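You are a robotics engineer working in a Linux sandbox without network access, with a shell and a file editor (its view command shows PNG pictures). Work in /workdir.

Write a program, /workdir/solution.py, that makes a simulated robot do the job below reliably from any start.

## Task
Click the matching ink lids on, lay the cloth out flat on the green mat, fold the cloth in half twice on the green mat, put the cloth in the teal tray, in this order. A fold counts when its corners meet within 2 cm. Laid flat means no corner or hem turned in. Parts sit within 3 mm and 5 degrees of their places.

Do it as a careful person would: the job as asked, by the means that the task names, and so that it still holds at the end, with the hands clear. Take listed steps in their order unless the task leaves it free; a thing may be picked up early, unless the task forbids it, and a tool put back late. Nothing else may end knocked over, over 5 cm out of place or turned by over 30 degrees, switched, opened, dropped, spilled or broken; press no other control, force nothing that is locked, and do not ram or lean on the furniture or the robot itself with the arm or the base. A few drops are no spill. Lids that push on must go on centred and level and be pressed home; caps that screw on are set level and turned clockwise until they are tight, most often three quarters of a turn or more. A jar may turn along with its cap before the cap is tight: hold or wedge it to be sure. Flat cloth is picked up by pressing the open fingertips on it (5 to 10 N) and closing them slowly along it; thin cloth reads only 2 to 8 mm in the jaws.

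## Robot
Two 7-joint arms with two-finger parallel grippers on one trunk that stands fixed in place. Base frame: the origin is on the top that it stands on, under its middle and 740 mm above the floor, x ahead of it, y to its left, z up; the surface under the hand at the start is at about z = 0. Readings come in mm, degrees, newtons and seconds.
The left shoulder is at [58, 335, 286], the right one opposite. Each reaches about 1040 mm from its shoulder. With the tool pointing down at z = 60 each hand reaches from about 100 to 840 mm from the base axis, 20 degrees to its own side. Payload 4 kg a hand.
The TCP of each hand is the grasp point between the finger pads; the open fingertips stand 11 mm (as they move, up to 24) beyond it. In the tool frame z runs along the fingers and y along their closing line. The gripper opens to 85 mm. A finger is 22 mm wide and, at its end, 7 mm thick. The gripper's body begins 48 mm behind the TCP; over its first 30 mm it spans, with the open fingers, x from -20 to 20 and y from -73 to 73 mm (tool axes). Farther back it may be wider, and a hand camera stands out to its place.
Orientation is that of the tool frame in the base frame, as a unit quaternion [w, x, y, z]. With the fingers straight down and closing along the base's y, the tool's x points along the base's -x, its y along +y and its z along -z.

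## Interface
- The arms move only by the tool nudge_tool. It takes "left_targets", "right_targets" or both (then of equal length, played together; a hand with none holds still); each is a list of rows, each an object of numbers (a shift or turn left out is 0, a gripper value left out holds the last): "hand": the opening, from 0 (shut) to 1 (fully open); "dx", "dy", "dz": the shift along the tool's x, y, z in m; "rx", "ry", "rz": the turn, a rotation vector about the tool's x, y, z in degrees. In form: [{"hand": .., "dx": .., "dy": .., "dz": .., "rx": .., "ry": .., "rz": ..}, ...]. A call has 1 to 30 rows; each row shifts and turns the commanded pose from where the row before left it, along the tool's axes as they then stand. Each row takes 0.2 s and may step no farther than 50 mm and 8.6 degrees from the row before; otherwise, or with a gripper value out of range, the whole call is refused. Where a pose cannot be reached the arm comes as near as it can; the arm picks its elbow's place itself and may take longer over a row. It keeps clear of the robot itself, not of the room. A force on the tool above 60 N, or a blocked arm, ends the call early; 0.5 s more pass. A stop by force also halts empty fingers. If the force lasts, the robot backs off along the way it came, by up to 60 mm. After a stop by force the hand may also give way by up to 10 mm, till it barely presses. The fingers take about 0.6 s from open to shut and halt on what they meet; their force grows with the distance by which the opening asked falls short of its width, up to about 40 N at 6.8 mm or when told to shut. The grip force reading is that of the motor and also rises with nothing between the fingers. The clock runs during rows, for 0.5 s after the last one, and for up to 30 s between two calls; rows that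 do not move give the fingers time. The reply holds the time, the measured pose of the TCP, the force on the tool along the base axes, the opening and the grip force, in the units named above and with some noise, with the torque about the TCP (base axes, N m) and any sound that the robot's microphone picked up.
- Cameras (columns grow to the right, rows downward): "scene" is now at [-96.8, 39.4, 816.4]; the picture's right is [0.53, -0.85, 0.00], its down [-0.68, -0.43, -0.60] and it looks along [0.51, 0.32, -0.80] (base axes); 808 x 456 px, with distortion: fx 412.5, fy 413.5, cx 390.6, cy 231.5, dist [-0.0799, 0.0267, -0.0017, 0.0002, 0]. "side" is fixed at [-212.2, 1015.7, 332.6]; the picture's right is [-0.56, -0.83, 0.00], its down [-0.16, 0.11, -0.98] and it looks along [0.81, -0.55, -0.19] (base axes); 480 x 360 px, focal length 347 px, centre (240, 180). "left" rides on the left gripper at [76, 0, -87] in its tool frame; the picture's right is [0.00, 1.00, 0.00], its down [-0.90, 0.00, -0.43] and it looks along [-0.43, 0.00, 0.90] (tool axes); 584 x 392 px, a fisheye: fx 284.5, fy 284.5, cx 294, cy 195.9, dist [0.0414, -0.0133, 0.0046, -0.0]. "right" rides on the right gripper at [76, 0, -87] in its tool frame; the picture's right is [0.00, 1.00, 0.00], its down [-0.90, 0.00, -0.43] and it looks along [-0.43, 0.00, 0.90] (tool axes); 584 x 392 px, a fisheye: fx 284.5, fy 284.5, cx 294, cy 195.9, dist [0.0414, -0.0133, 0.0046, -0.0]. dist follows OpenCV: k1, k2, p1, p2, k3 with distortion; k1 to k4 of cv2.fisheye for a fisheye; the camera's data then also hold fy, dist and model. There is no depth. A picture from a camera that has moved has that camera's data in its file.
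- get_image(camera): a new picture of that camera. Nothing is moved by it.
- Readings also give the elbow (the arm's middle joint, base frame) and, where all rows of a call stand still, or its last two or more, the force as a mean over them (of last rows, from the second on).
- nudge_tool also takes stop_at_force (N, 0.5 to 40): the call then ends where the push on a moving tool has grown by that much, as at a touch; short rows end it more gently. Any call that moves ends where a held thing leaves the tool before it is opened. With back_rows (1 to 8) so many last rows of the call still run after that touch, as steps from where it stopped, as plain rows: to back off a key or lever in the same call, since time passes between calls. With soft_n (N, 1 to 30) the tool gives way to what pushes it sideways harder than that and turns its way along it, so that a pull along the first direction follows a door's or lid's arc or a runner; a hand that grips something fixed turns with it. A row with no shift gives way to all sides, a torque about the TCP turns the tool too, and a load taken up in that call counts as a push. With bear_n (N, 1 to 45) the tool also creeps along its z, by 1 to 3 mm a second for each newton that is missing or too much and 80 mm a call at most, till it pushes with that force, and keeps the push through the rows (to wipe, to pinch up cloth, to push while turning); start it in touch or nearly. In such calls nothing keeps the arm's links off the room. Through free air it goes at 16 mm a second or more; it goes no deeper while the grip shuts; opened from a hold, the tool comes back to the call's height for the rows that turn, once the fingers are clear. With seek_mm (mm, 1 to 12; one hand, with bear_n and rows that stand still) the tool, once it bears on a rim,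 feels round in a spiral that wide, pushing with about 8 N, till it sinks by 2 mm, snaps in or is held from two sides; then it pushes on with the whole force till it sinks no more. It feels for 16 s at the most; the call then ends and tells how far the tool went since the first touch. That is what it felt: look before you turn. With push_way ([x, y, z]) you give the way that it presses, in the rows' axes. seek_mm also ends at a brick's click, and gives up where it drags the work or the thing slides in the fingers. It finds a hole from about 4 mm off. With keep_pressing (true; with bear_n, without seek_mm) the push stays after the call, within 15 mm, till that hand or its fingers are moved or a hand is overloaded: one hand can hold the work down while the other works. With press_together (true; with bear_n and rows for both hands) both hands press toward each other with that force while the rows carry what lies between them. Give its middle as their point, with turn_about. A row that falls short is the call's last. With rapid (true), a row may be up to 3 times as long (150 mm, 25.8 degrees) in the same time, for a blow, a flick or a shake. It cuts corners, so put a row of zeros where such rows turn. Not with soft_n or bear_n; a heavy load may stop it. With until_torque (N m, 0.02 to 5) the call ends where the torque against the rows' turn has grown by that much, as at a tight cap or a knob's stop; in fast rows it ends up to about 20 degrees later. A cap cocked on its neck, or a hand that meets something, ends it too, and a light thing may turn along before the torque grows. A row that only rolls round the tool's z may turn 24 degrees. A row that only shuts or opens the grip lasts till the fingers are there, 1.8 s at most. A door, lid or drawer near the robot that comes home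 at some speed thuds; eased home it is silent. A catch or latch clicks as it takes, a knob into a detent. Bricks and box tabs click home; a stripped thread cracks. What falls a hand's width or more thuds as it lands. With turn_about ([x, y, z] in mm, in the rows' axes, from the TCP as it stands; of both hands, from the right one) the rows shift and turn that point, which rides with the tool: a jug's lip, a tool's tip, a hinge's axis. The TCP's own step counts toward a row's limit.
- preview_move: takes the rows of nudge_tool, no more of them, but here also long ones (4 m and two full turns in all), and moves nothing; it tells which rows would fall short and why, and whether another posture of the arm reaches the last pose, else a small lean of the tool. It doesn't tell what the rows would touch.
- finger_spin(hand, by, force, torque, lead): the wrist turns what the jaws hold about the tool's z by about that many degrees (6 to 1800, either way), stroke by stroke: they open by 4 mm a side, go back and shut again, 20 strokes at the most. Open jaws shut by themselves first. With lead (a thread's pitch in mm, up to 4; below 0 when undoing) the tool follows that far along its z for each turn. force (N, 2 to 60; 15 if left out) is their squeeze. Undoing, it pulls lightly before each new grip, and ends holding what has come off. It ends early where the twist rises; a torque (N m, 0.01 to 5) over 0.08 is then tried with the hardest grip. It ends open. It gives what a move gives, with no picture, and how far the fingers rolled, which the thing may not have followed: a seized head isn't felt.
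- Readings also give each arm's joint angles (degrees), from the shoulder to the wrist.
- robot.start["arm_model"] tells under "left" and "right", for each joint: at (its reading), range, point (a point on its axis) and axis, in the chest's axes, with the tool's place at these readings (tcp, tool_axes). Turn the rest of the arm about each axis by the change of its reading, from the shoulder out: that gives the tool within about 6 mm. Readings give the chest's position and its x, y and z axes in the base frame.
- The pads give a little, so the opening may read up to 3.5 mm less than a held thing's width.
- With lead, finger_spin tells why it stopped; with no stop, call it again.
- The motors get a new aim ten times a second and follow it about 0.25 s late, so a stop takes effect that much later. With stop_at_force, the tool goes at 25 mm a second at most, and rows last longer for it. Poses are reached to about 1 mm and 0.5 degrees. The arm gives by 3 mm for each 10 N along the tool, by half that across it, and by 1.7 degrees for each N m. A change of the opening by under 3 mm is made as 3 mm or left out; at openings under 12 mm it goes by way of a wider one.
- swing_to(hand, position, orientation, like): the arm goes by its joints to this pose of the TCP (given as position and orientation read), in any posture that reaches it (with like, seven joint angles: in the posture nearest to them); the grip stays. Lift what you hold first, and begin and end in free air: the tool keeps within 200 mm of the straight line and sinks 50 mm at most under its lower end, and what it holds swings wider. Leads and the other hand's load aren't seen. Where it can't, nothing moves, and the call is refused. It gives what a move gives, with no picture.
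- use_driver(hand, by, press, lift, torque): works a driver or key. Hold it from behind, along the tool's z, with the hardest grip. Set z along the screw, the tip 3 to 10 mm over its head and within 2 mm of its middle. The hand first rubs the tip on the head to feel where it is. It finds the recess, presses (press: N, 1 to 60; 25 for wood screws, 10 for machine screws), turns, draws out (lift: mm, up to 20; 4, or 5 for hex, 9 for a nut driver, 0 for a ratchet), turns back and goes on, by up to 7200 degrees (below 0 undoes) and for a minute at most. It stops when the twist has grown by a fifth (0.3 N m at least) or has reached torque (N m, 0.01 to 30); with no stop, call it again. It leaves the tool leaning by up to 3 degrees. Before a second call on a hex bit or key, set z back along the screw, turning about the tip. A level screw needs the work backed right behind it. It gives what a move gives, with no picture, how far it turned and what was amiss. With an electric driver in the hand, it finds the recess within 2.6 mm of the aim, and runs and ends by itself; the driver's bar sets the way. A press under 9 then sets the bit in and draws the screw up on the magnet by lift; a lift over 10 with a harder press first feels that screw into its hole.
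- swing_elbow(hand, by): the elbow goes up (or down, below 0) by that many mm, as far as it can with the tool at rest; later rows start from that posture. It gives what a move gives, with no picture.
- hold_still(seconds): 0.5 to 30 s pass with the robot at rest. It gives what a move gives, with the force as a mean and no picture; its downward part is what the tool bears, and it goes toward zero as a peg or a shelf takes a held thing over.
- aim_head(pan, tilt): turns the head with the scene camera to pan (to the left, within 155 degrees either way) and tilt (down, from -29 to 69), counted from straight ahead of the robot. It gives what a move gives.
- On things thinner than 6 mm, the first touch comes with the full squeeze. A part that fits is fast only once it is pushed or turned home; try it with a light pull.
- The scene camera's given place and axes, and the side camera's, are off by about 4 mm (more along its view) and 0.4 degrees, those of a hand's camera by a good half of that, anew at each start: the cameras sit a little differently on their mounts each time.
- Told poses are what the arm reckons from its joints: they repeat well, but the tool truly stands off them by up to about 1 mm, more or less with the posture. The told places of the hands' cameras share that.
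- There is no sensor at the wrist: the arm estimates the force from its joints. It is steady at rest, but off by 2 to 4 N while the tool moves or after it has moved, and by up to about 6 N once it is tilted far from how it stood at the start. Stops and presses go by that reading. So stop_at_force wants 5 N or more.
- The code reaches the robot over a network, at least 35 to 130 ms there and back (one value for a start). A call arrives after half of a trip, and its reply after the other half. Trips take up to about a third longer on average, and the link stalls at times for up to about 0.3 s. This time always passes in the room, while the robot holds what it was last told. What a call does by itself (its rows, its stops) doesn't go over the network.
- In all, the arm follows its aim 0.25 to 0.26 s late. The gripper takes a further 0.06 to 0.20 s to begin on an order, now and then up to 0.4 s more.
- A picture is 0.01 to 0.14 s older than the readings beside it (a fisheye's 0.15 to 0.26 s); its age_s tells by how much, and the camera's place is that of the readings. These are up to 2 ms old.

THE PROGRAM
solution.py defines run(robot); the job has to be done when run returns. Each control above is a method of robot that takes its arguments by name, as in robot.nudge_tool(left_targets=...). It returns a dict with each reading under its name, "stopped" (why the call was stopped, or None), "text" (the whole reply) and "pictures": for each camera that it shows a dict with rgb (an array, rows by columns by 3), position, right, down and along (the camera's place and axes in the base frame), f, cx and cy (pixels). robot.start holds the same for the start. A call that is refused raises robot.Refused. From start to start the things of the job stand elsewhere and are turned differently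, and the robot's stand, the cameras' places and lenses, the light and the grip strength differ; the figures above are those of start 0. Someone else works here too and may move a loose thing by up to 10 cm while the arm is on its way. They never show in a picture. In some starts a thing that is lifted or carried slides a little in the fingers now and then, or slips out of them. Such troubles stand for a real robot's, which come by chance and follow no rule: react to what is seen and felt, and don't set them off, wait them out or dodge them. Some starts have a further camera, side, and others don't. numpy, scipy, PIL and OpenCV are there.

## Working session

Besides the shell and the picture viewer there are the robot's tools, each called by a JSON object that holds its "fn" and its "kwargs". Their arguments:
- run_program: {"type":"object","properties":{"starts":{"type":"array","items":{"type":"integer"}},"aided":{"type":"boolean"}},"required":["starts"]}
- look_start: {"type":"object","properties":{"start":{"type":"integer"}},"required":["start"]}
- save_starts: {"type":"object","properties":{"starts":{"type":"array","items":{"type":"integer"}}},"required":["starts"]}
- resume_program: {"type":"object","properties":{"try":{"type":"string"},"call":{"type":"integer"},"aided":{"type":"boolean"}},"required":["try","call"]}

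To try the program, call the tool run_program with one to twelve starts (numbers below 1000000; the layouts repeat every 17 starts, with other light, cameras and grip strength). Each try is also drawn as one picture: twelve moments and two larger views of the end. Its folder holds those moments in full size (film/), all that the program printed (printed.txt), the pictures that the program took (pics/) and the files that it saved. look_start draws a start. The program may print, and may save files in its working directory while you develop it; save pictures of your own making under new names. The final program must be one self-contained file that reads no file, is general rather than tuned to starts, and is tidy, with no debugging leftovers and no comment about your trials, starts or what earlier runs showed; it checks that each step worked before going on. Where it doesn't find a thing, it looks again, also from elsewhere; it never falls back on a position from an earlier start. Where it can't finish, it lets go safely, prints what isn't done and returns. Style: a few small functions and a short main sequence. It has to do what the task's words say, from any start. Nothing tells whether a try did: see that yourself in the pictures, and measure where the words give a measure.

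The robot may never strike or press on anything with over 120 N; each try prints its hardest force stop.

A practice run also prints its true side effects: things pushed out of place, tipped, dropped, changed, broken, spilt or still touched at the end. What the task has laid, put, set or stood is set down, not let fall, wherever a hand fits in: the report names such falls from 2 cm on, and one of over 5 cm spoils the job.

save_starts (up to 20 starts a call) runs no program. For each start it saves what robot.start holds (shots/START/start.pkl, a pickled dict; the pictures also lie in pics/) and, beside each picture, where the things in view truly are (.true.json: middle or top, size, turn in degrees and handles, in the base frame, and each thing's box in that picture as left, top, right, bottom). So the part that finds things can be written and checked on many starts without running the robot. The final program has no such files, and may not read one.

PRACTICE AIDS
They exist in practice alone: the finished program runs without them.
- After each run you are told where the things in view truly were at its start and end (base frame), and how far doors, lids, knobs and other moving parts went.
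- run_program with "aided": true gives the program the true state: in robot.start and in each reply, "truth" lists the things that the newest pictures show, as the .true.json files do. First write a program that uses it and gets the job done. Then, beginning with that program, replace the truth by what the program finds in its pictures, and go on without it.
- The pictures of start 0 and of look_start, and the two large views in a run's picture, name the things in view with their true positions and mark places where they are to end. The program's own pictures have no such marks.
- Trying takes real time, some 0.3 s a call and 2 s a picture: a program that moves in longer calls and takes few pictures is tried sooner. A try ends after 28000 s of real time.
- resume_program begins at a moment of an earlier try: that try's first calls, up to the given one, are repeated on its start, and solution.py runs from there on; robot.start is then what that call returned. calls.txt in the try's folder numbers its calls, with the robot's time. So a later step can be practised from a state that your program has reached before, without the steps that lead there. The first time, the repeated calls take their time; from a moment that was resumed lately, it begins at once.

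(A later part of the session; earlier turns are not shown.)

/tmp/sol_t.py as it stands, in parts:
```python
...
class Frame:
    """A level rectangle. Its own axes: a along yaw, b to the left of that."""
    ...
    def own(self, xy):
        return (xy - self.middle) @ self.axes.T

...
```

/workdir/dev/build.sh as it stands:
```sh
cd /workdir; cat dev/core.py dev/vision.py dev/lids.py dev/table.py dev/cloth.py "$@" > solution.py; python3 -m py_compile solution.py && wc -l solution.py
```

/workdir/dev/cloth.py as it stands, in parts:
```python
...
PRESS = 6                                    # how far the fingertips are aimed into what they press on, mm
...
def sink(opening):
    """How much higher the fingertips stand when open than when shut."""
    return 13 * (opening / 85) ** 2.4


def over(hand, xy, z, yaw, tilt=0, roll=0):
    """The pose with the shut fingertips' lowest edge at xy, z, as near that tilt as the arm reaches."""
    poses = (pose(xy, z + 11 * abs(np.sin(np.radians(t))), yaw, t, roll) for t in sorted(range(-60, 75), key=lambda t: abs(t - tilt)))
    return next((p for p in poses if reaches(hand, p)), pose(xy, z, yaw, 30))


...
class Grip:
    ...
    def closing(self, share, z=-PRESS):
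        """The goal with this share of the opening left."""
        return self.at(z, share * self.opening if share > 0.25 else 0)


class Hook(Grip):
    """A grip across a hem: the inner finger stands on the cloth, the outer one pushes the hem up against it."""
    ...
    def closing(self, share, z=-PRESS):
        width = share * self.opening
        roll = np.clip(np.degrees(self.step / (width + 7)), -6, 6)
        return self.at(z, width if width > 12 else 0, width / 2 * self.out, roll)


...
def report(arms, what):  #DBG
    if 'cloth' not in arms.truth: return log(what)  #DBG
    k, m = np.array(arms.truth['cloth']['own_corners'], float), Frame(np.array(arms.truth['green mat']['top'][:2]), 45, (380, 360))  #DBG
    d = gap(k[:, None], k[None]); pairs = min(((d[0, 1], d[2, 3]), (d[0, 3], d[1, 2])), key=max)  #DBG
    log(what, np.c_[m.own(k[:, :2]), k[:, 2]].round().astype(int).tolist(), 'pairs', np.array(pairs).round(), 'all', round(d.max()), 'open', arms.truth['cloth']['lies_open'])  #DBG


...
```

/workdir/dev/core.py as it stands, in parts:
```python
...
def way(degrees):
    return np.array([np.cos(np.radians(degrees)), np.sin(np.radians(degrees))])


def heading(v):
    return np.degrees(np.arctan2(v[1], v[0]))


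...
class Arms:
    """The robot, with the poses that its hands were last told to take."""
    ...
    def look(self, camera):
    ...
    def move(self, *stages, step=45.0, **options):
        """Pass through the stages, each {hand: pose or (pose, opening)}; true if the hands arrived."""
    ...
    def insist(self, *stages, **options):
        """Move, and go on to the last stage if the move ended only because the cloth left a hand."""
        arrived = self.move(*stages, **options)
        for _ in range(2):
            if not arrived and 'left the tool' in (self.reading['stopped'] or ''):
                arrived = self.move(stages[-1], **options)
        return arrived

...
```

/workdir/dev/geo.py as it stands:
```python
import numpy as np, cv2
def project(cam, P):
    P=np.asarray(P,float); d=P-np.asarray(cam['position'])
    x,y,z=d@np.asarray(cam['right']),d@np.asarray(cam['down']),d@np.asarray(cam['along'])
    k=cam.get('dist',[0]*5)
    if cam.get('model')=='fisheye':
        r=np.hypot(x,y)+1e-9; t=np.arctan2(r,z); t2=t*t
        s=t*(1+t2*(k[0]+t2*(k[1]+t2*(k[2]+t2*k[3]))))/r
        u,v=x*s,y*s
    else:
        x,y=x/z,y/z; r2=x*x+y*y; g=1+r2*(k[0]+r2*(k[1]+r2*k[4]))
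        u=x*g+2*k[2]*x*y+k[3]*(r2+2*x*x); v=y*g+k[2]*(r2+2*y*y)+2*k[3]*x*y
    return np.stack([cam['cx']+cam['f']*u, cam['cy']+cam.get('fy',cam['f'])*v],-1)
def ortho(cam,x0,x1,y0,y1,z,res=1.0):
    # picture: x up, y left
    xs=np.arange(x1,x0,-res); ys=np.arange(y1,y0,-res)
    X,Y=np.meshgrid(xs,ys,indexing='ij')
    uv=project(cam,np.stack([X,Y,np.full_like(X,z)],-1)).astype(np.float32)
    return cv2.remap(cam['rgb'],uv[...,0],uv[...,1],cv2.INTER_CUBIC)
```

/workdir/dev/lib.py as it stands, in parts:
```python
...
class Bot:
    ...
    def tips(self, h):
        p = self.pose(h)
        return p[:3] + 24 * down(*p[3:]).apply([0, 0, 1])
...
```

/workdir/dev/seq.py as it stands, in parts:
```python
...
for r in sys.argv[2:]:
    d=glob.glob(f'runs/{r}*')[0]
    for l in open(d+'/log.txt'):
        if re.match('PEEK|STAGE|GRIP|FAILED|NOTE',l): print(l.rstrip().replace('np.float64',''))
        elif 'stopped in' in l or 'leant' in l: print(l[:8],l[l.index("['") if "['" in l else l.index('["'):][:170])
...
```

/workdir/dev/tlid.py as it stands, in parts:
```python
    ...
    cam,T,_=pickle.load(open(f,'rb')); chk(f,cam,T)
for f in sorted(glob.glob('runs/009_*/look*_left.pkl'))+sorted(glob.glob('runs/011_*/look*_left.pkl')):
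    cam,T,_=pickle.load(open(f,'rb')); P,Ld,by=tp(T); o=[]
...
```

View /tmp/a.png

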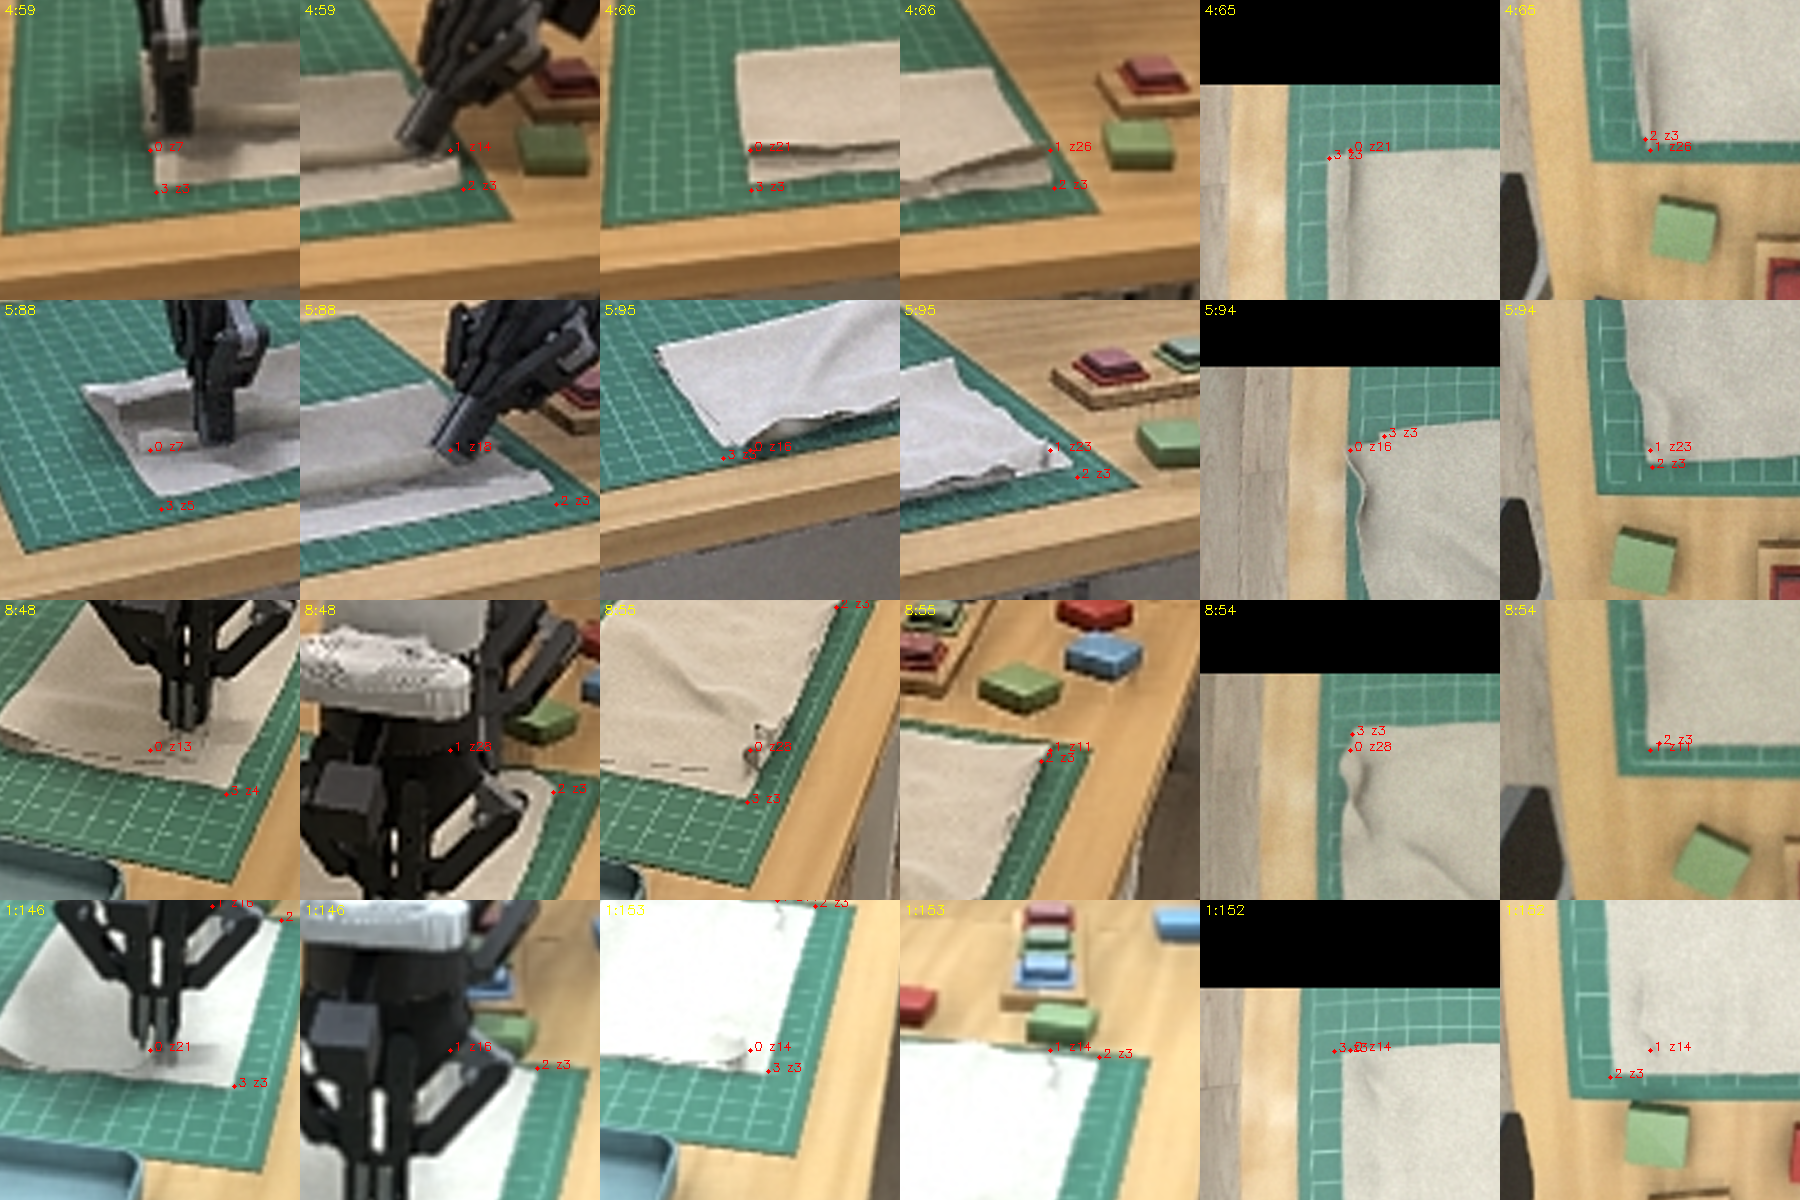

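```bash
cd /workdir; python3 dev/grid.py 057 left 170 2,6,9,11 3:13 260; cp /tmp/a.png /tmp/b.png; python3 dev/grid.py 057 left 170 2,9 13:23 260; python3 -c "
import cv2,numpy as np
a=cv2.imread('/tmp/b.png');b=cv2.imread('/tmp/a.png');w=max(a.shape[1],b.shape[1]);f=lambda x:np.pad(x,((0,0),(0,w-x.shape[1]),(0,0)));cv2.imwrite('/tmp/a.png',np.vstack([f(a),f(b)]))"; for s in 2 6 7 11; do echo == $s; grep -n "stopped in\|leant\|PASS\|SPAN\|GRIP\|NOTE" runs/057_start$s/log.txt | cut -c1-330 | sed 's/gf=[0-9.]*//g; s/np.float64//g' | head -32; done
```

```text
== 2
24:PASS [-1.0, 0.0] [[-374.0, -148.0], [-355.0, -14.0]]
27:NOTE [[-0.2, -3.4, 10.6], [1.4, -1.9, 15.6]]
29:GRIP [(8.5, (0.0)), (6.1, (0.0))]
32:[25] t=49.4 r n=8 p=[663.0, 212.2, 349.2, 45.7, 33.6, 0.1] F=[-2.2, 0.3, 0.3] w=5.4  l n=8 p=[533.5, 359.9, 350.8, 89.6, -0.2, -0.8] F=[0.8, -3.1, 1.4] w=2.7  ["stopped in row 7 (left hand): the force on the tool changed by as much as was asked; the commanded pose now lies on the row's line, as far along as the t
35:SPAN 170.5
42:[31] t=62.5 r n=4 p=[440.6, 2.4, 101.2, 44.4, 0.7, -0.0] F=[0.4, -1.6, 1.2] w=59.5  l n=4 p=[319.5, 122.3, 101.1, 90.0, -0.2, -0.2] F=[-1.2, -1.4, -1.3] w=59.5  ['stopped in row 4 (right hand): the held thing left the tool; the commanded pose is now the measured one']
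55:PASS [0.0, -1.0] [[-494.0, -264.0], [-391.0, -303.0]]
58:NOTE [[-2.8, -4.0, 11.8], [-1.0, 2.4, 12.4]]
60:GRIP [(6.8, (25.0)), (2.4, (15.0))]
63:[40] t=86.3 r n=7 p=[462.6, 526.2, 346.2, 45.2, 65.0, -1.0] F=[6.5, 2.5, 0.8] w=4.8  l n=7 p=[576.0, 645.2, 347.8, 44.3, 12.7, 0.2] F=[-6.7, -6.2, 0.8] w=2.4  ["stopped in row 3 (left hand): the force on the tool changed by as much as was asked; the commanded pose now lies on the row's line, as far along as the 
66:SPAN 123.4
88:PASS [0.0, 1.0] [[10.0, 39.0], [-159.0, 8.0]]
91:NOTE [[0.8, -2.3, 8.0], [-1.9, -2.5, 10.5]]
94:GRIP [(4.1, (32.0)), (7.1, (15.0))]
98:[55] t=147.9 r n=7 p=[649.9, 321.5, 345.8, 44.9, 53.8, -0.1] F=[3.0, -0.9, 0.6] w=2.7  l n=7 p=[784.7, 454.3, 352.5, 44.6, 26.3, -0.2] F=[-2.8, -4.1, -0.5] w=2.4  ["stopped in row 4 (right hand): the force on the tool changed by as much as was asked; the commanded pose now lies on the row's line, as far along as
101:SPAN 155.5
109:[61] t=177.6 r n=4 p=[396.6, 450.5, 60.9, 45.7, 27.6, -1.6] F=[0.4, -1.1, 1.0] w=60.5  l n=4 p=[551.1, 681.9, 88.1, 45.1, 15.7, 0.3] F=[-2.1, -2.0, 0.5] w=60.5  ['stopped in row 3 (right hand): the held thing left the tool; the commanded pose is now the measured one']
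147:PASS [0.0, -1.0] [[-106.0, -124.0], [17.0, -81.0]]
151:NOTE [[0.2, -4.2, 8.7], [-2.4, -2.8, 11.0]]
153:GRIP [(6.1, (40.0)), (2.0, (15.0))]
157:[88] t=230.6 r n=7 p=[449.3, 525.1, 343.8, 45.5, 63.4, -0.5] F=[4.5, -0.1, 1.4] w=3.1  l n=7 p=[580.7, 658.4, 349.7, 44.9, 14.6, 0.1] F=[-2.7, -4.3, 0.0] w=2.0  ["stopped in row 3 (left hand): the force on the tool changed by as much as was asked; the commanded pose now lies on the row's line, as far along as t
160:SPAN 146.9
180:[100] t=256.3 r n=12 p=[461.5, 485.1, 36.2, 44.6, 68.4, 1.7] F=[1.9, -3.1, 4.6] w=0.0  l n=12 p=[617.8, 627.5, 28.6, 44.9, -0.0, -0.4] F=[-1.7, -0.9, -0.8] w=0.0  ['stops so far: 1, the hardest at 60 N', 'stopped in row 4 (right hand): the force on the tool passed its limit at 60 N (the readings are from after t
195:[107] t=273.2 r n=9 p=[468.2, 497.8, 29.1, 48.9, 64.2, -2.6] F=[1.7, -2.3, 2.0] w=0.0  l n=9 p=[615.2, 669.4, 28.2, 45.0, 0.0, -0.3] F=[-1.5, 0.1, 1.2] w=0.0  ['stops so far: 2, the hardest at 70 N', 'stopped in row 8 (right hand): the force on the tool passed its limit at 70 N (the readings are from after the 
252:PASS [0.0, 1.0] [[71.0, 148.0], [-132.0, 129.0]]
255:NOTE [[-1.1, -6.8, 12.2], [-4.6, -2.5, 14.4]]
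258:GRIP [(8.8, (49.0)), (2.7, (15.0))]
264:SPAN 222.0
== 6
13:PASS [-1.0, 0.0] [[-424.0, -166.0], [-405.0, -16.0]]
16:NOTE [[-3.0, -1.6, 13.6], [-0.9, -0.2, 17.1]]
18:GRIP [(3.3, (0.0)), (2.2, (0.0))]
21:[14] t=29.7 r n=8 p=[704.1, 165.7, 350.9, 45.6, 34.8, 0.4] F=[-1.2, 3.8, -1.7] w=3.7  l n=8 p=[570.6, 314.2, 350.7, 90.2, -0.2, -0.4] F=[1.8, -2.4, 1.0] w=2.2  ["stopped in row 7 (left hand): the force on the tool changed by as much as was asked; the commanded pose now lies on the row's line, as far along as the
24:SPAN 174.0
30:[20] t=48.1 r n=4 p=[482.5, -44.2, 86.3, 44.7, 0.6, -0.3] F=[0.4, 1.0, -1.0] w=59.6  l n=4 p=[355.6, 80.1, 86.7, 90.5, 0.4, 0.4] F=[-1.7, -0.3, 0.0] w=59.9  ['stopped in row 3 (right hand): the held thing left the tool; the commanded pose is now the measured one']
43:PASS [0.0, 1.0] [[-298.0, -53.0], [-517.0, -87.0]]
46:NOTE [[-2.4, -2.0, 12.8], [0.9, 0.4, 14.9]]
47:[26] t=59.3 r n=10 p=[366.9, 59.6, 26.1, 54.0, 25.2, 0.0] F=[-1.6, 1.1, 0.0] w=24.1  l n=10 p=[502.6, 239.0, 26.8, 54.4, 14.9, -1.4] F=[-0.4, -0.5, 1.8] w=21.5  ['stopped in row 5 (right hand): the held thing left the tool; the commanded pose is now the measured one']
50:GRIP [(24.1, (25.0)), (21.5, (15.0))]
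73:PASS [1.0, 0.0] [[-314.0, -320.0], [-301.0, -52.0]]
76:NOTE [[-2.6, 0.4, 8.0], [-4.0, -1.5, 19.5]]
79:GRIP [(6.7, (16.0)), (4.4, (0.0))]
80:[42] t=85.2 r n=4 p=[673.0, 42.8, 108.9, 42.5, 15.5, -0.4] F=[-0.3, 0.6, -1.0] w=1.9  l n=4 p=[501.0, 244.7, 112.5, 87.2, 0.1, 0.1] F=[-2.3, -1.9, -0.9] w=0.0  ['stopped in row 3 (left hand): the held thing left the tool; the commanded pose is now the measured one']
85:SPAN 259.0
92:[50] t=111.6 r n=4 p=[709.7, 124.7, 84.0, 45.3, 15.5, 0.1] F=[-1.4, 0.5, -1.7] w=60.3  l n=4 p=[531.3, 313.5, 93.5, 90.2, -0.2, -0.1] F=[-1.3, -0.3, 2.0] w=59.6  ['stopped in row 3 (right hand): the held thing left the tool; the commanded pose is now the measured one']
101:PASS [0.0, -1.0] [[-231.0, -299.0], [-473.0, -333.0]]
104:NOTE [[-3.5, 2.0, 12.6], [-1.5, -0.8, 12.0]]
106:GRIP [(8.5, (25.0)), (5.2, (23.0))]
110:SPAN 230
119:[66] t=155.1 r n=4 p=[696.5, 251.2, 85.1, 45.3, 28.7, -0.1] F=[-0.7, 0.5, -1.2] w=60.7  l n=4 p=[860.5, 416.1, 84.5, 45.2, 22.4, 0.2] F=[0.5, -0.5, 0.2] w=58.8  ['stopped in row 3 (left hand): the held thing left the tool; the commanded pose is now the measured one']
128:PASS [0.0, -1.0] [[84.0, -186.0], [-148.0, -198.0]]
133:NOTE [[-4.2, -2.5, 10.6], [-3.1, -0.8, 12.1]]
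135:GRIP [(4.1, (29.0)), (5.2, (23.0))]
141:SPAN 230
== 7
13:PASS [-1.0, 0.0] [[-371.0, -152.0], [-354.0, -15.0]]
16:NOTE [[-2.9, -3.0, 13.6], [0.7, 1.0, 21.1]]
18:GRIP [(9.2, (0.0)), (7.6, (0.0))]
21:[14] t=30.0 r n=8 p=[709.3, 167.5, 348.9, 45.5, 35.5, 0.0] F=[-0.9, 0.4, -1.4] w=8.0  l n=8 p=[576.6, 318.6, 350.1, 89.8, -0.1, -0.4] F=[1.8, -1.9, 1.4] w=6.4  ["stopped in row 7 (left hand): the force on the tool changed by as much as was asked; the commanded pose now lies on the row's line, as far along as the 
24:SPAN 175.4
30:[20] t=43.9 r n=4 p=[482.9, -40.0, 78.6, 44.7, 0.4, -0.3] F=[-0.6, -2.2, -2.1] w=59.2  l n=4 p=[359.3, 82.8, 80.3, 90.1, -0.1, 0.2] F=[0.9, 1.0, 1.3] w=60.4  ['stopped in row 3 (right hand): the held thing left the tool; the commanded pose is now the measured one']
39:PASS [-1.0, 0.0] [[-520.0, -252.0], [-513.0, -76.0]]
42:NOTE [[-3.5, -1.3, 12.5], [2.5, -0.5, 15.2]]
44:GRIP [(6.0, (0.0)), (8.0, (0.0))]
47:[29] t=66.1 r n=7 p=[707.9, 168.8, 351.5, 45.0, 35.6, 0.1] F=[-1.0, -1.4, -2.3] w=4.8  l n=7 p=[577.5, 317.1, 348.8, 90.3, -0.3, 0.2] F=[-0.1, -0.1, 0.8] w=2.4  ["stopped in row 6 (right hand): the force on the tool changed by as much as was asked; the commanded pose now lies on the row's line, as far along as t
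50:SPAN 172.1
66:PASS [0.0, 1.0] [[-344.0, -103.0], [-510.0, -75.0]]
69:NOTE [[-3.8, -4.2, 15.2], [-0.4, 0.4, 16.5]]
71:GRIP [(3.2, (25.0)), (4.0, (15.0))]
74:[43] t=102.5 r n=7 p=[680.3, 286.7, 348.8, 45.1, 47.5, -0.1] F=[-0.6, 0.6, 0.5] w=1.6  l n=7 p=[821.8, 425.8, 352.7, 44.4, 34.8, 0.4] F=[-0.2, -1.6, 2.4] w=2.4  ["stopped in row 6 (right hand): the force on the tool changed by as much as was asked; the commanded pose now lies on the row's line, as far along as t
77:SPAN 169.4
150:NOTE [[-3.4, -3.4, 8.3], [-1.7, -1.6, 10.0]]
151:[92] t=193.2 r n=10 p=[662.4, 295.0, 27.6, 44.6, 30.4, 6.3] F=[-0.2, -0.4, 1.9] w=2.4  l n=10 p=[832.4, 453.1, 30.8, 45.4, 20.1, 5.3] F=[-1.7, 0.0, 3.6] w=2.4  ['stops so far: 1, the hardest at 60 N', 'stopped in row 10 (left hand): the force on the tool passed its limit at 60 N (the readings are from after the
154:GRIP [(2.4, (30.0)), (2.4, (18.0))]
170:NOTE [[-1.5, -1.3, 9.5]]
172:GRIP [(6.4, (0.0))]
191:NOTE [[-3.9, -0.8, 17.5]]
193:GRIP [(4.0, (0.0))]
== 11
13:PASS [-1.0, 0.0] [[-377.0, -221.0], [-376.0, -85.0]]
16:NOTE [[-1.7, -0.6, 11.7], [1.9, 1.8, 16.1]]
19:GRIP [(6.5, (0.0)), (8.5, (-5.0))]
20:[12] t=25.2 r n=4 p=[539.3, 34.6, 108.6, 44.6, -0.1, 0.4] F=[-2.0, -1.3, -1.0] w=0.0  l n=4 p=[428.8, 150.5, 113.2, 89.9, -5.1, 0.1] F=[1.4, 0.5, -1.5] w=3.6  ['stopped in row 3 (right hand): the held thing left the tool; the commanded pose is now the measured one']
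25:SPAN 230
31:[20] t=58.1 r n=4 p=[467.1, -93.7, 72.6, 45.4, -0.1, 0.0] F=[0.9, -1.4, -1.9] w=60.5  l n=4 p=[303.0, 70.4, 71.8, 90.2, -4.9, -0.1] F=[0.9, 1.0, -0.8] w=70.0  ['stopped in row 3 (right hand): the held thing left the tool; the commanded pose is now the measured one']
43:PASS [0.0, -1.0] [[-333.0, -82.0], [-503.0, -58.0]]
46:NOTE [[-1.8, -2.2, 15.6], [-0.5, 3.8, 21.2]]
48:GRIP [(5.2, (21.0)), (6.5, (15.0))]
51:[31] t=80.3 r n=8 p=[446.0, 452.3, 349.3, 45.4, 47.5, -0.2] F=[3.3, 4.2, -0.2] w=4.3  l n=8 p=[591.2, 601.1, 350.1, 45.0, 14.1, 0.1] F=[-3.1, -2.9, -1.7] w=3.2  ["stopped in row 6 (left hand): the force on the tool changed by as much as was asked; the commanded pose now lies on the row's line, as far along as th
54:SPAN 171.2
72:PASS [0.0, 1.0] [[-109.0, -166.0], [127.0, -50.0]]
76:NOTE [[-1.5, -2.6, 6.3], [2.4, 0.6, 9.7]]
80:GRIP [(6.8, (32.0)), (6.8, (15.0))]
86:SPAN 230
104:PASS [0.0, -1.0] [[-160.0, 110.0], [4.0, 1.0]]
110:NOTE [[1.1, 0.6, 11.9], [-2.0, 0.0, 14.5]]
112:GRIP [(0.0, (30.0)), (6.8, (15.0))]
131:PASS [0.0, 1.0] [[89.0, 160.0], [-191.0, 158.0]]
135:NOTE [[0.1, -0.1, 6.0], [0.0, -4.0, 8.2]]
137:GRIP [(3.2, (25.0)), (22.3, (15.0))]
```

View /tmp/a.png

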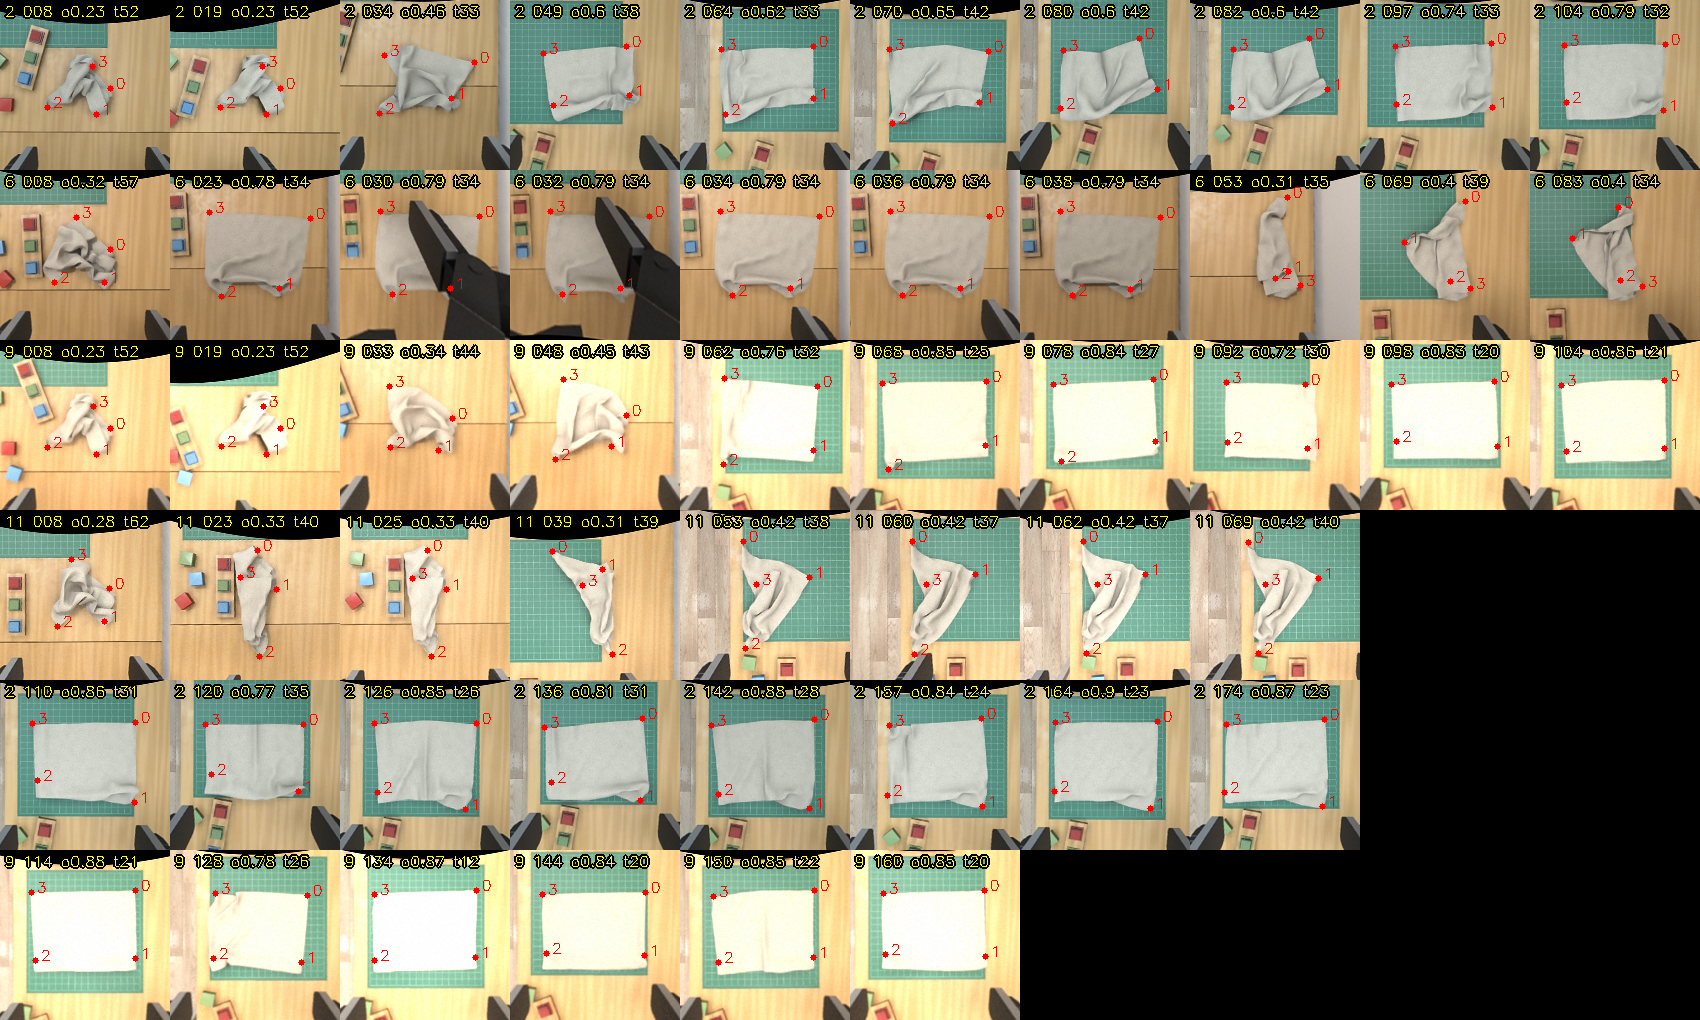

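```bash
cd /workdir; cat > dev/y1.py <<'E'


P = dict(peek=True)
def run(robot):
    arms = Arms(robot); arms.look('scene')
    mat = Frame(np.array(arms.truth['green mat']['top'][:2]), 45, (380, 360))
    k = np.array(arms.truth['cloth']['own_corners'], float)[:, :2]
    report(arms, 'STAGE')
    for end, layers, b in ((1, 2, 0), (-1, 1.2, 0)):
        hem = (k[3] if end > 0 else k[2]) - (72 - b) * way(135)
        hook = Hook(L, hem, end * way(45), -45, 38, layers)
        at = lambda share, z=-PRESS: {L: hook.closing(share, z)}
        arms.move(at(1, 110), at(1, 50)); arms.move(at(1, 14), at(1), step=25)
        arms.look(L)
        for shares in ((0.9, 0.8, 0.7), (0.6, 0.5), (0.4, 0.3), (0.2, 0.1, 0)):
            arms.insist(*map(at, shares)); arms.look(L)
        arms.insist({L: hook.at(25, 0, -5 * hook.out)}, step=10); arms.look(L); arms.look('side'); report(arms, 'PEEK')
        arms.insist({L: hook.at(25, 40, -5 * hook.out)}, step=10); arms.look(L)
        arms.insist({L: hook.at(120, 40)})
E
bash dev/build.sh dev/y1.py; cat > dev/tips.py <<'E'
# python3 dev/tips.py run : the fingertip region of each left look
import sys,glob,pickle,cv2,numpy as np
ims=[]
for r in sys.argv[1:]:
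  d=glob.glob(f'runs/{r}*')[0]
  for f in sorted(glob.glob(d+'/look*_left.pkl')):
    pic,truth,rd=pickle.load(open(f,'rb')); im=pic['rgb'][150:330,174:414,::-1].astype(float); im=(255*np.clip(im/np.percentile(im,99.5),0,1)**1.3).astype(np.uint8)
    im=cv2.resize(im,None,fx=1.05*1,fy=1.05,interpolation=cv2.INTER_CUBIC) if 0 else cv2.resize(im,(360,270),interpolation=cv2.INTER_CUBIC)
    cv2.putText(im,f"{f.split('look')[1][:3]} w{rd['left_grip_width']} F{rd['left_force'][2]}",(4,14),0,0.45,(0,255,255),1); ims.append(im)
ims+=[ims[0]*0]*(-len(ims)%5); cv2.imwrite('/tmp/a.png',np.vstack([np.hstack(ims[i:i+5]) for i in range(0,len(ims),5)]))
E
```

```text
1077 solution.py
```

{"fn": "resume_program", "kwargs": {"try": "057_start8", "call": 55, "aided": true}}

```text
start 8: the program ran to its end; ended at 162 s after 35 calls; force stops 0; side effects: none; picture: runs/058_start8/film.png
truly, at the start (base frame, mm): ink pad block middle [417.0, 302.0, 13.0], turned -133.0 degrees; red ink pad lid middle [298.0, 323.0, 8.0], turned 101.0 degrees; green ink pad lid middle [417.0, 412.0, 8.0], turned 107.0 degrees; blue ink pad lid middle [339.0, 392.0, 8.0], turned -154.0 degrees; cloth middle [592.0, 162.0, 18.0], its own corners [[632.0, 98.0, 1.0], [537.0, 74.0, 1.0], [471.0, 209.0, 1.0], [685.0, 295.0, 20.0]], 32% lying open; green mat top [677.0, 500.0, 2.0], turned -135.0 degrees; cloth tray top [893.0, 745.0, 4.0], turned -135.0 degrees
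truly, at the end (base frame, mm): ink pad block middle [417.0, 302.0, 13.0], turned -133.0 degrees; red ink pad lid middle [298.0, 323.0, 8.0], turned 101.0 degrees; green ink pad lid middle [417.0, 412.0, 8.0], turned 107.0 degrees; blue ink pad lid middle [339.0, 392.0, 8.0], turned -154.0 degrees; cloth middle [594.0, 539.0, 8.0], its own corners [[615.0, 688.0, 12.0], [452.0, 486.0, 6.0], [479.0, 472.0, 3.0], [653.0, 669.0, 8.0]], 47% lying open; green mat top [677.0, 500.0, 2.0], turned -135.0 degrees; cloth tray top [893.0, 745.0, 4.0], turned -135.0 degrees
```

```bash
cd /workdir; python3 dev/tips.py 058; grep "PEEK\|STAGE" runs/058*/log.txt; grep "t=" runs/058*/log.txt | cut -c1-150
```

```text
STAGE [[91, 152, 28], [-165, 157, 11], [-164, 153, 3], [110, 156, 3]] pairs [31.0, 9.0] all 275 open 0.5
PEEK [[91, 170, 17], [-165, 157, 11], [-164, 153, 3], [100, 132, 8]] pairs [41.0, 9.0] all 267 open 0.5
PEEK [[89, 177, 12], [-158, 133, 37], [-156, 117, 11], [103, 136, 8]] pairs [43.0, 31.0] all 263 open 0.4
[2] t=139.5 l n=14 p=[685.9, 627.7, 74.5, -45.1, -0.0, -3.5] F=[-0.2, -0.4, -0.2] w=46.8 gf=0.1 
[3] t=140.7 l n=3 p=[687.8, 629.8, 25.2, -45.0, 0.1, -2.9] F=[-1.5, 0.3, 9.1] w=47.6 gf=2.2 
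[5] t=141.9 l n=3 p=[685.6, 628.2, 27.5, -44.8, 0.3, -3.6] F=[2.1, 5.3, 7.3] w=33.1 gf=2.5 
[7] t=142.9 l n=2 p=[682.2, 625.0, 28.2, -44.9, 0.1, -4.7] F=[4.9, 4.1, 6.8] w=23.8 gf=3.1 
[9] t=144.1 l n=2 p=[678.2, 620.7, 28.2, -45.2, 0.1, -5.2] F=[3.9, 2.9, 8.8] w=14.4 gf=4.4 
[11] t=145.8 l n=3 p=[672.7, 615.5, 29.1, -45.0, 0.1, -4.9] F=[3.1, 2.7, 8.9] w=1.6 gf=44.7 
[13] t=147.2 l n=4 p=[664.3, 607.3, 52.3, -45.1, -0.0, 0.1] F=[-0.2, 2.2, -0.1] w=1.6 gf=44.6 
[16] t=148.6 l n=1 p=[664.6, 607.0, 50.6, -45.0, -0.0, 0.1] F=[-0.2, 0.1, -0.9] w=39.8 gf=0.1 
[18] t=149.8 l n=3 p=[668.1, 610.0, 145.5, -45.1, -0.0, 0.1] F=[0.7, 1.7, -0.6] w=39.8 gf=0.0 
[19] t=151.8 l n=7 p=[513.7, 450.9, 73.3, -44.9, 0.0, 2.0] F=[-0.2, 1.8, 0.5] w=46.8 gf=0.1 
[20] t=153.0 l n=3 p=[514.6, 451.8, 24.8, -44.9, 0.2, 1.9] F=[-2.1, 0.7, 16.7] w=47.6 gf=2.9 
[22] t=154.2 l n=3 p=[517.3, 453.6, 26.7, -44.9, -0.1, 2.6] F=[-7.9, -4.7, 19.3] w=32.4 gf=6.0 
[24] t=155.2 l n=2 p=[521.0, 456.7, 27.5, -45.1, -0.0, 3.3] F=[-5.3, -2.7, 18.2] w=23.0 gf=3.8 
[26] t=156.2 l n=2 p=[524.8, 459.8, 27.7, -45.3, 0.2, 5.4] F=[-2.4, -4.0, 15.7] w=13.7 gf=0.9 
[28] t=157.5 l n=3 p=[528.7, 463.8, 27.9, -45.2, 0.3, 5.9] F=[-6.2, -4.7, 16.4] w=4.7 gf=5.2 
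[30] t=159.0 l n=4 p=[534.0, 472.4, 52.1, -45.1, 0.1, 0.1] F=[-0.3, -0.9, -0.3] w=2.3 gf=45.8 
[33] t=160.3 l n=1 p=[534.1, 472.3, 49.9, -45.1, -0.0, 0.1] F=[1.3, -0.1, 1.1] w=40.6 gf=0.0 
[35] t=161.6 l n=3 p=[530.8, 468.1, 145.1, -45.1, 0.2, 0.2] F=[0.5, 0.5, 0.2] w=40.6 gf=0.1 
```

View /tmp/a.png

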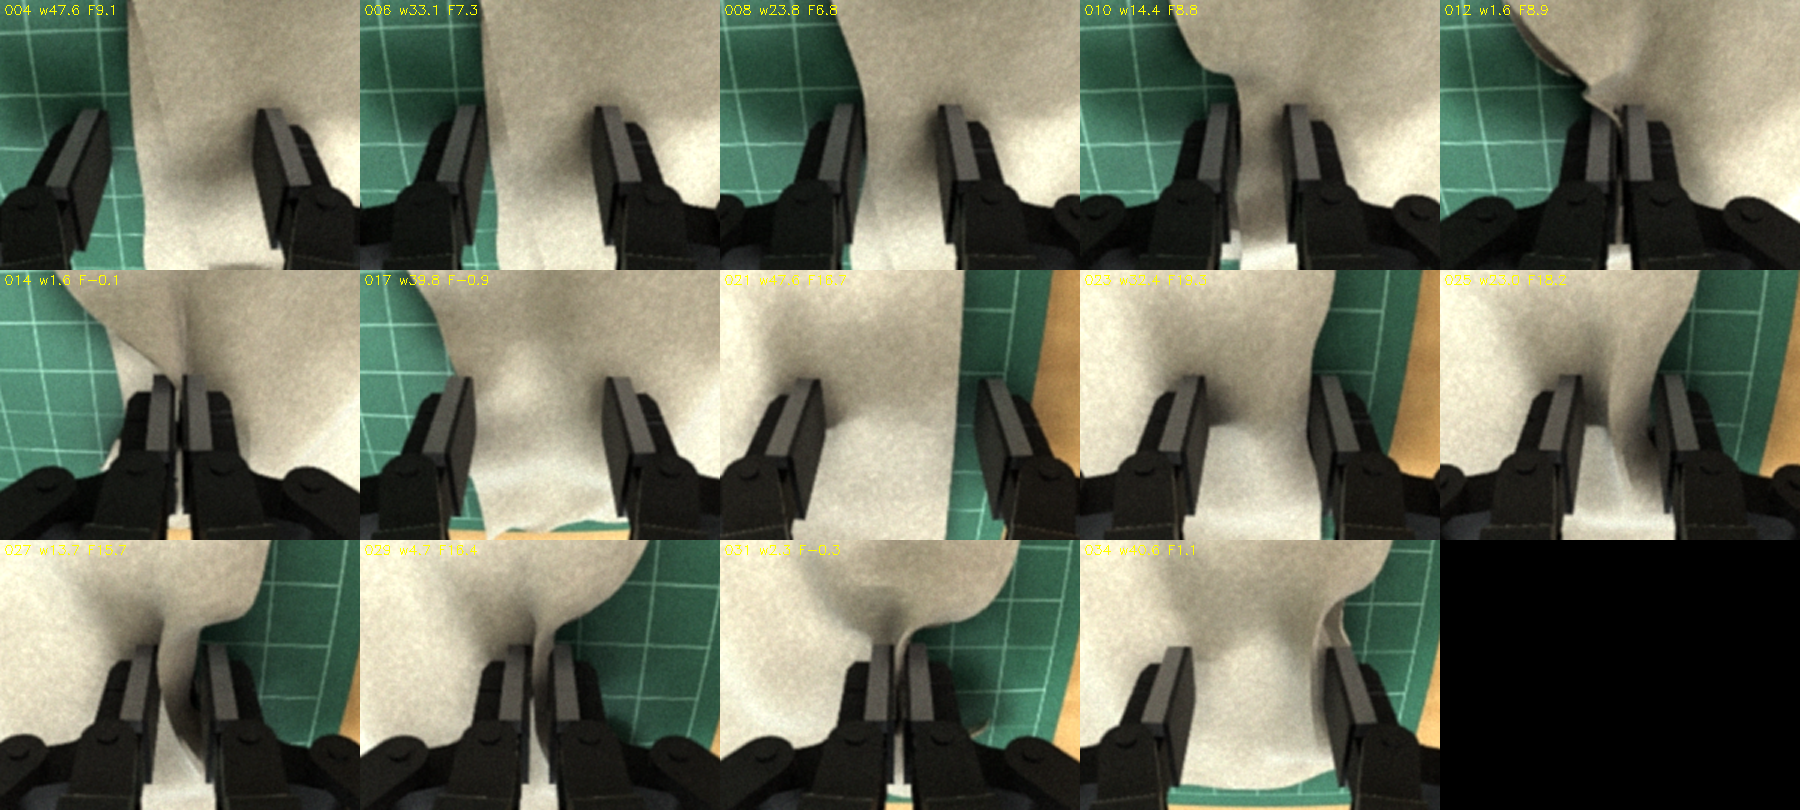

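```bash
cd /workdir; cat > dev/y2.py <<'E'


P = dict(peek=True)
def run(robot):
    arms = Arms(robot); arms.look('scene')
    mat = Frame(np.array(arms.truth['green mat']['top'][:2]), 45, (380, 360))
    report(arms, 'STAGE')
    at = lambda a, b, z, o=0: {L: (over(L, mat.at(a, b), z - sink(o), 45, 0), o)}
    arms.move(at(90, 130, 120), at(90, 150, 70)); arms.look(L); report(arms, 'PEEK before')
    arms.move(at(90, 130, 30), at(92, 140, 20), at(95, 150, 8), at(95, 152, -3), step=6); arms.look(L); report(arms, 'PEEK pressed')
    arms.move(at(95, 152, 60), step=15); arms.look(L); report(arms, 'PEEK after')
    k = mat.own(np.array(arms.truth['cloth']['own_corners'], float)[0, :2])
    arms.move(at(k[0] - 6, k[1] - 8, 30), at(k[0] - 4, k[1] - 3, -8), step=8); robot.hold_still(seconds=6); arms.look(L); report(arms, 'PEEK pressed long')
    arms.move(at(k[0] - 4, k[1] - 3, 60), step=15); arms.look(L); report(arms, 'PEEK after')
    robot.hold_still(seconds=8); arms.look(L); report(arms, 'PEEK later'); arms.look('side')
E
bash dev/build.sh dev/y2.py
```

```text
1073 solution.py
```

{"fn": "resume_program", "kwargs": {"try": "057_start8", "call": 55, "aided": true}}

```text
start 8: the program ran to its end; ended at 163 s after 15 calls; force stops 0; side effects: none; picture: runs/059_start8/film.png
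truly, at the start (base frame, mm): ink pad block middle [417.0, 302.0, 13.0], turned -133.0 degrees; red ink pad lid middle [298.0, 323.0, 8.0], turned 101.0 degrees; green ink pad lid middle [417.0, 412.0, 8.0], turned 107.0 degrees; blue ink pad lid middle [339.0, 392.0, 8.0], turned -154.0 degrees; cloth middle [592.0, 162.0, 18.0], its own corners [[632.0, 98.0, 1.0], [537.0, 74.0, 1.0], [471.0, 209.0, 1.0], [685.0, 295.0, 20.0]], 32% lying open; green mat top [677.0, 500.0, 2.0], turned -135.0 degrees; cloth tray top [893.0, 745.0, 4.0], turned -135.0 degrees
truly, at the end (base frame, mm): ink pad block middle [417.0, 302.0, 13.0], turned -133.0 degrees; red ink pad lid middle [298.0, 323.0, 8.0], turned 101.0 degrees; green ink pad lid middle [417.0, 412.0, 8.0], turned 107.0 degrees; blue ink pad lid middle [339.0, 392.0, 8.0], turned -154.0 degrees; cloth middle [594.0, 540.0, 5.0], its own corners [[612.0, 691.0, 10.0], [449.0, 494.0, 11.0], [453.0, 492.0, 3.0], [644.0, 688.0, 3.0]], 51% lying open; green mat top [677.0, 500.0, 2.0], turned -135.0 degrees; cloth tray top [893.0, 745.0, 4.0], turned -135.0 degrees; teal tray middle [893.0, 745.0, 13.0], turned -135.0 degrees
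```

```bash
cd /workdir; sed -i 's/\[150:330,174:414,::-1\]/[110:350,134:454,::-1]/' dev/tips.py; python3 dev/tips.py 059; grep "PEEK\|STAGE" runs/059*/log.txt; grep "t=" runs/059*/log.txt | cut -c1-150
```

```text
STAGE [[91, 152, 28], [-165, 157, 11], [-164, 153, 3], [110, 156, 3]] pairs [31.0, 9.0] all 275 open 0.5
PEEK before [[91, 152, 28], [-165, 157, 11], [-164, 153, 3], [110, 156, 3]] pairs [31.0, 9.0] all 275 open 0.5
PEEK pressed [[96, 168, 4], [-165, 157, 11], [-164, 153, 3], [110, 156, 3]] pairs [18.0, 9.0] all 275 open 0.5
PEEK after [[92, 175, 11], [-165, 157, 11], [-164, 153, 3], [110, 156, 3]] pairs [27.0, 9.0] all 275 open 0.5
PEEK pressed long [[92, 175, 2], [-165, 157, 11], [-164, 153, 3], [110, 156, 3]] pairs [26.0, 9.0] all 275 open 0.5
PEEK after [[89, 181, 10], [-165, 157, 11], [-164, 153, 3], [110, 156, 3]] pairs [33.0, 9.0] all 275 open 0.5
PEEK later [[89, 181, 10], [-165, 157, 11], [-164, 153, 3], [110, 156, 3]] pairs [33.0, 9.0] all 275 open 0.5
[2] t=138.1 l n=8 p=[635.9, 670.4, 94.8, 45.0, 0.1, -0.0] F=[1.4, -0.1, 1.7] w=0.0 gf=35.8 
[4] t=141.9 l n=16 p=[639.4, 674.7, 29.2, 45.0, 0.3, -0.1] F=[-1.9, -0.9, 10.6] w=0.0 gf=35.8 
[6] t=143.5 l n=5 p=[637.5, 675.5, 84.4, 45.1, 0.1, 0.1] F=[-0.1, -0.5, 0.2] w=0.0 gf=36.9 
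[8] t=146.3 l n=10 p=[619.8, 684.0, 27.9, 45.0, 0.2, -0.1] F=[-5.2, -4.3, 17.9] w=0.0 gf=36.2 
[10] t=154.4 l n=5 p=[617.6, 685.1, 84.7, 45.2, 0.0, 0.1] F=[0.1, 0.6, 0.4] w=0.0 gf=35.9 
```

View /tmp/a.png

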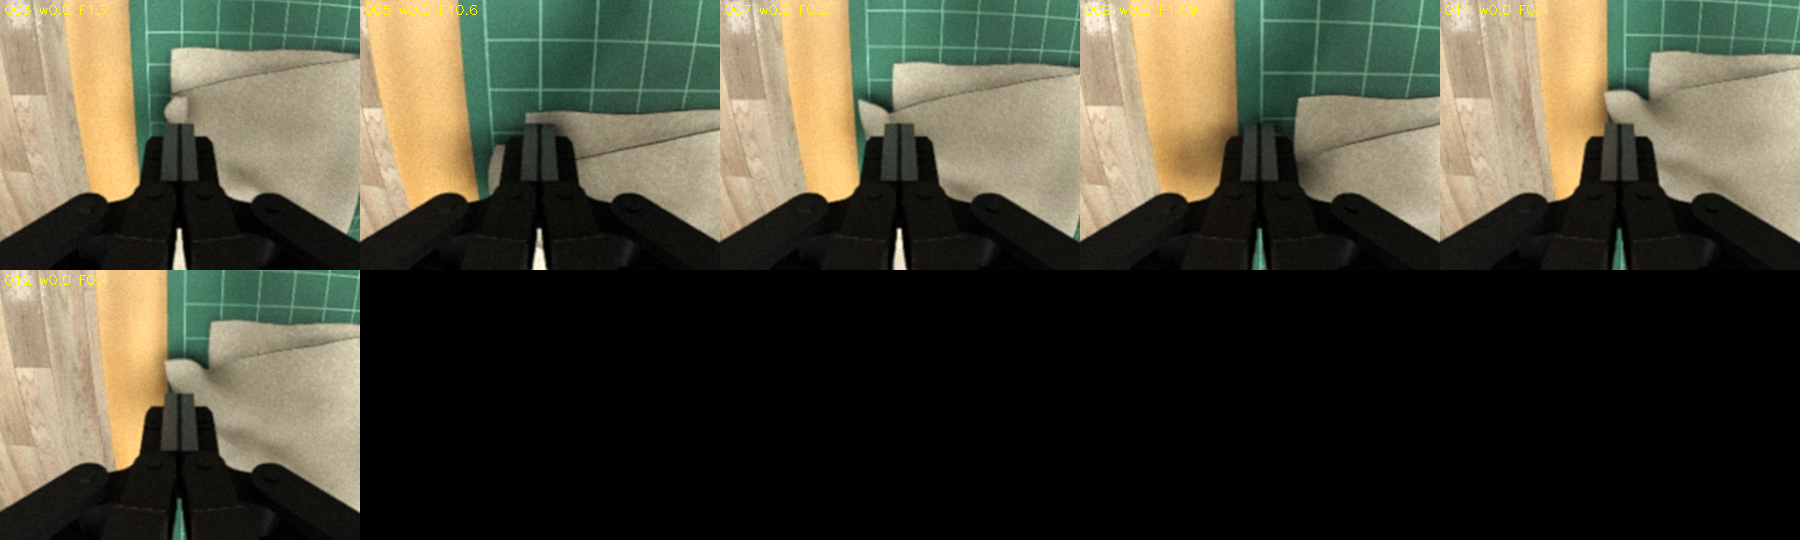

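```bash
cd /workdir; cat > dev/y3.py <<'E'


P = dict(peek=True)
def run(robot):
    arms = Arms(robot); arms.look('scene')
    mat = Frame(np.array(arms.truth['green mat']['top'][:2]), 45, (380, 360))
    report(arms, 'STAGE')
    A, B = way(45), way(135)
    for sign, out, side, bite in (((1, -1), -B, A, 16), ((1, 1), A, B, 22), ((-1, 1), -A, B, 28), ((-1, -1), -A, -B, 36)):
        k = np.array(arms.truth['cloth']['own_corners'], float)[:, :2]
        corner = k[(mat.own(k) @ sign).argmax()]
        hook = Hook(L, corner - 15 * side, out, heading(side), bite, 0.5)
        at = lambda share, z=-PRESS: {L: hook.closing(share, z)}
        arms.move(at(1, 110), at(1, 50)); arms.move(at(1, 14), at(1), step=25)
        arms.look(L)
        arms.insist(*map(at, (0.9, 0.8, 0.7, 0.6, 0.5))); arms.look(L)
        arms.insist(*map(at, (0.4, 0.3, 0.2, 0.1, 0))); arms.look(L)
        arms.insist({L: hook.at(25, 0, -5 * hook.out)}, {L: hook.at(22, 0, -50 * hook.out)}, step=20); arms.look(L); report(arms, 'PEEK')
        arms.insist({L: hook.at(22, 35, -50 * hook.out)}); arms.look(L); report(arms, 'PEEK')
        arms.insist({L: hook.at(100, 35, -50 * hook.out)})
E
bash dev/build.sh dev/y3.py
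```

```text
1078 solution.py
```

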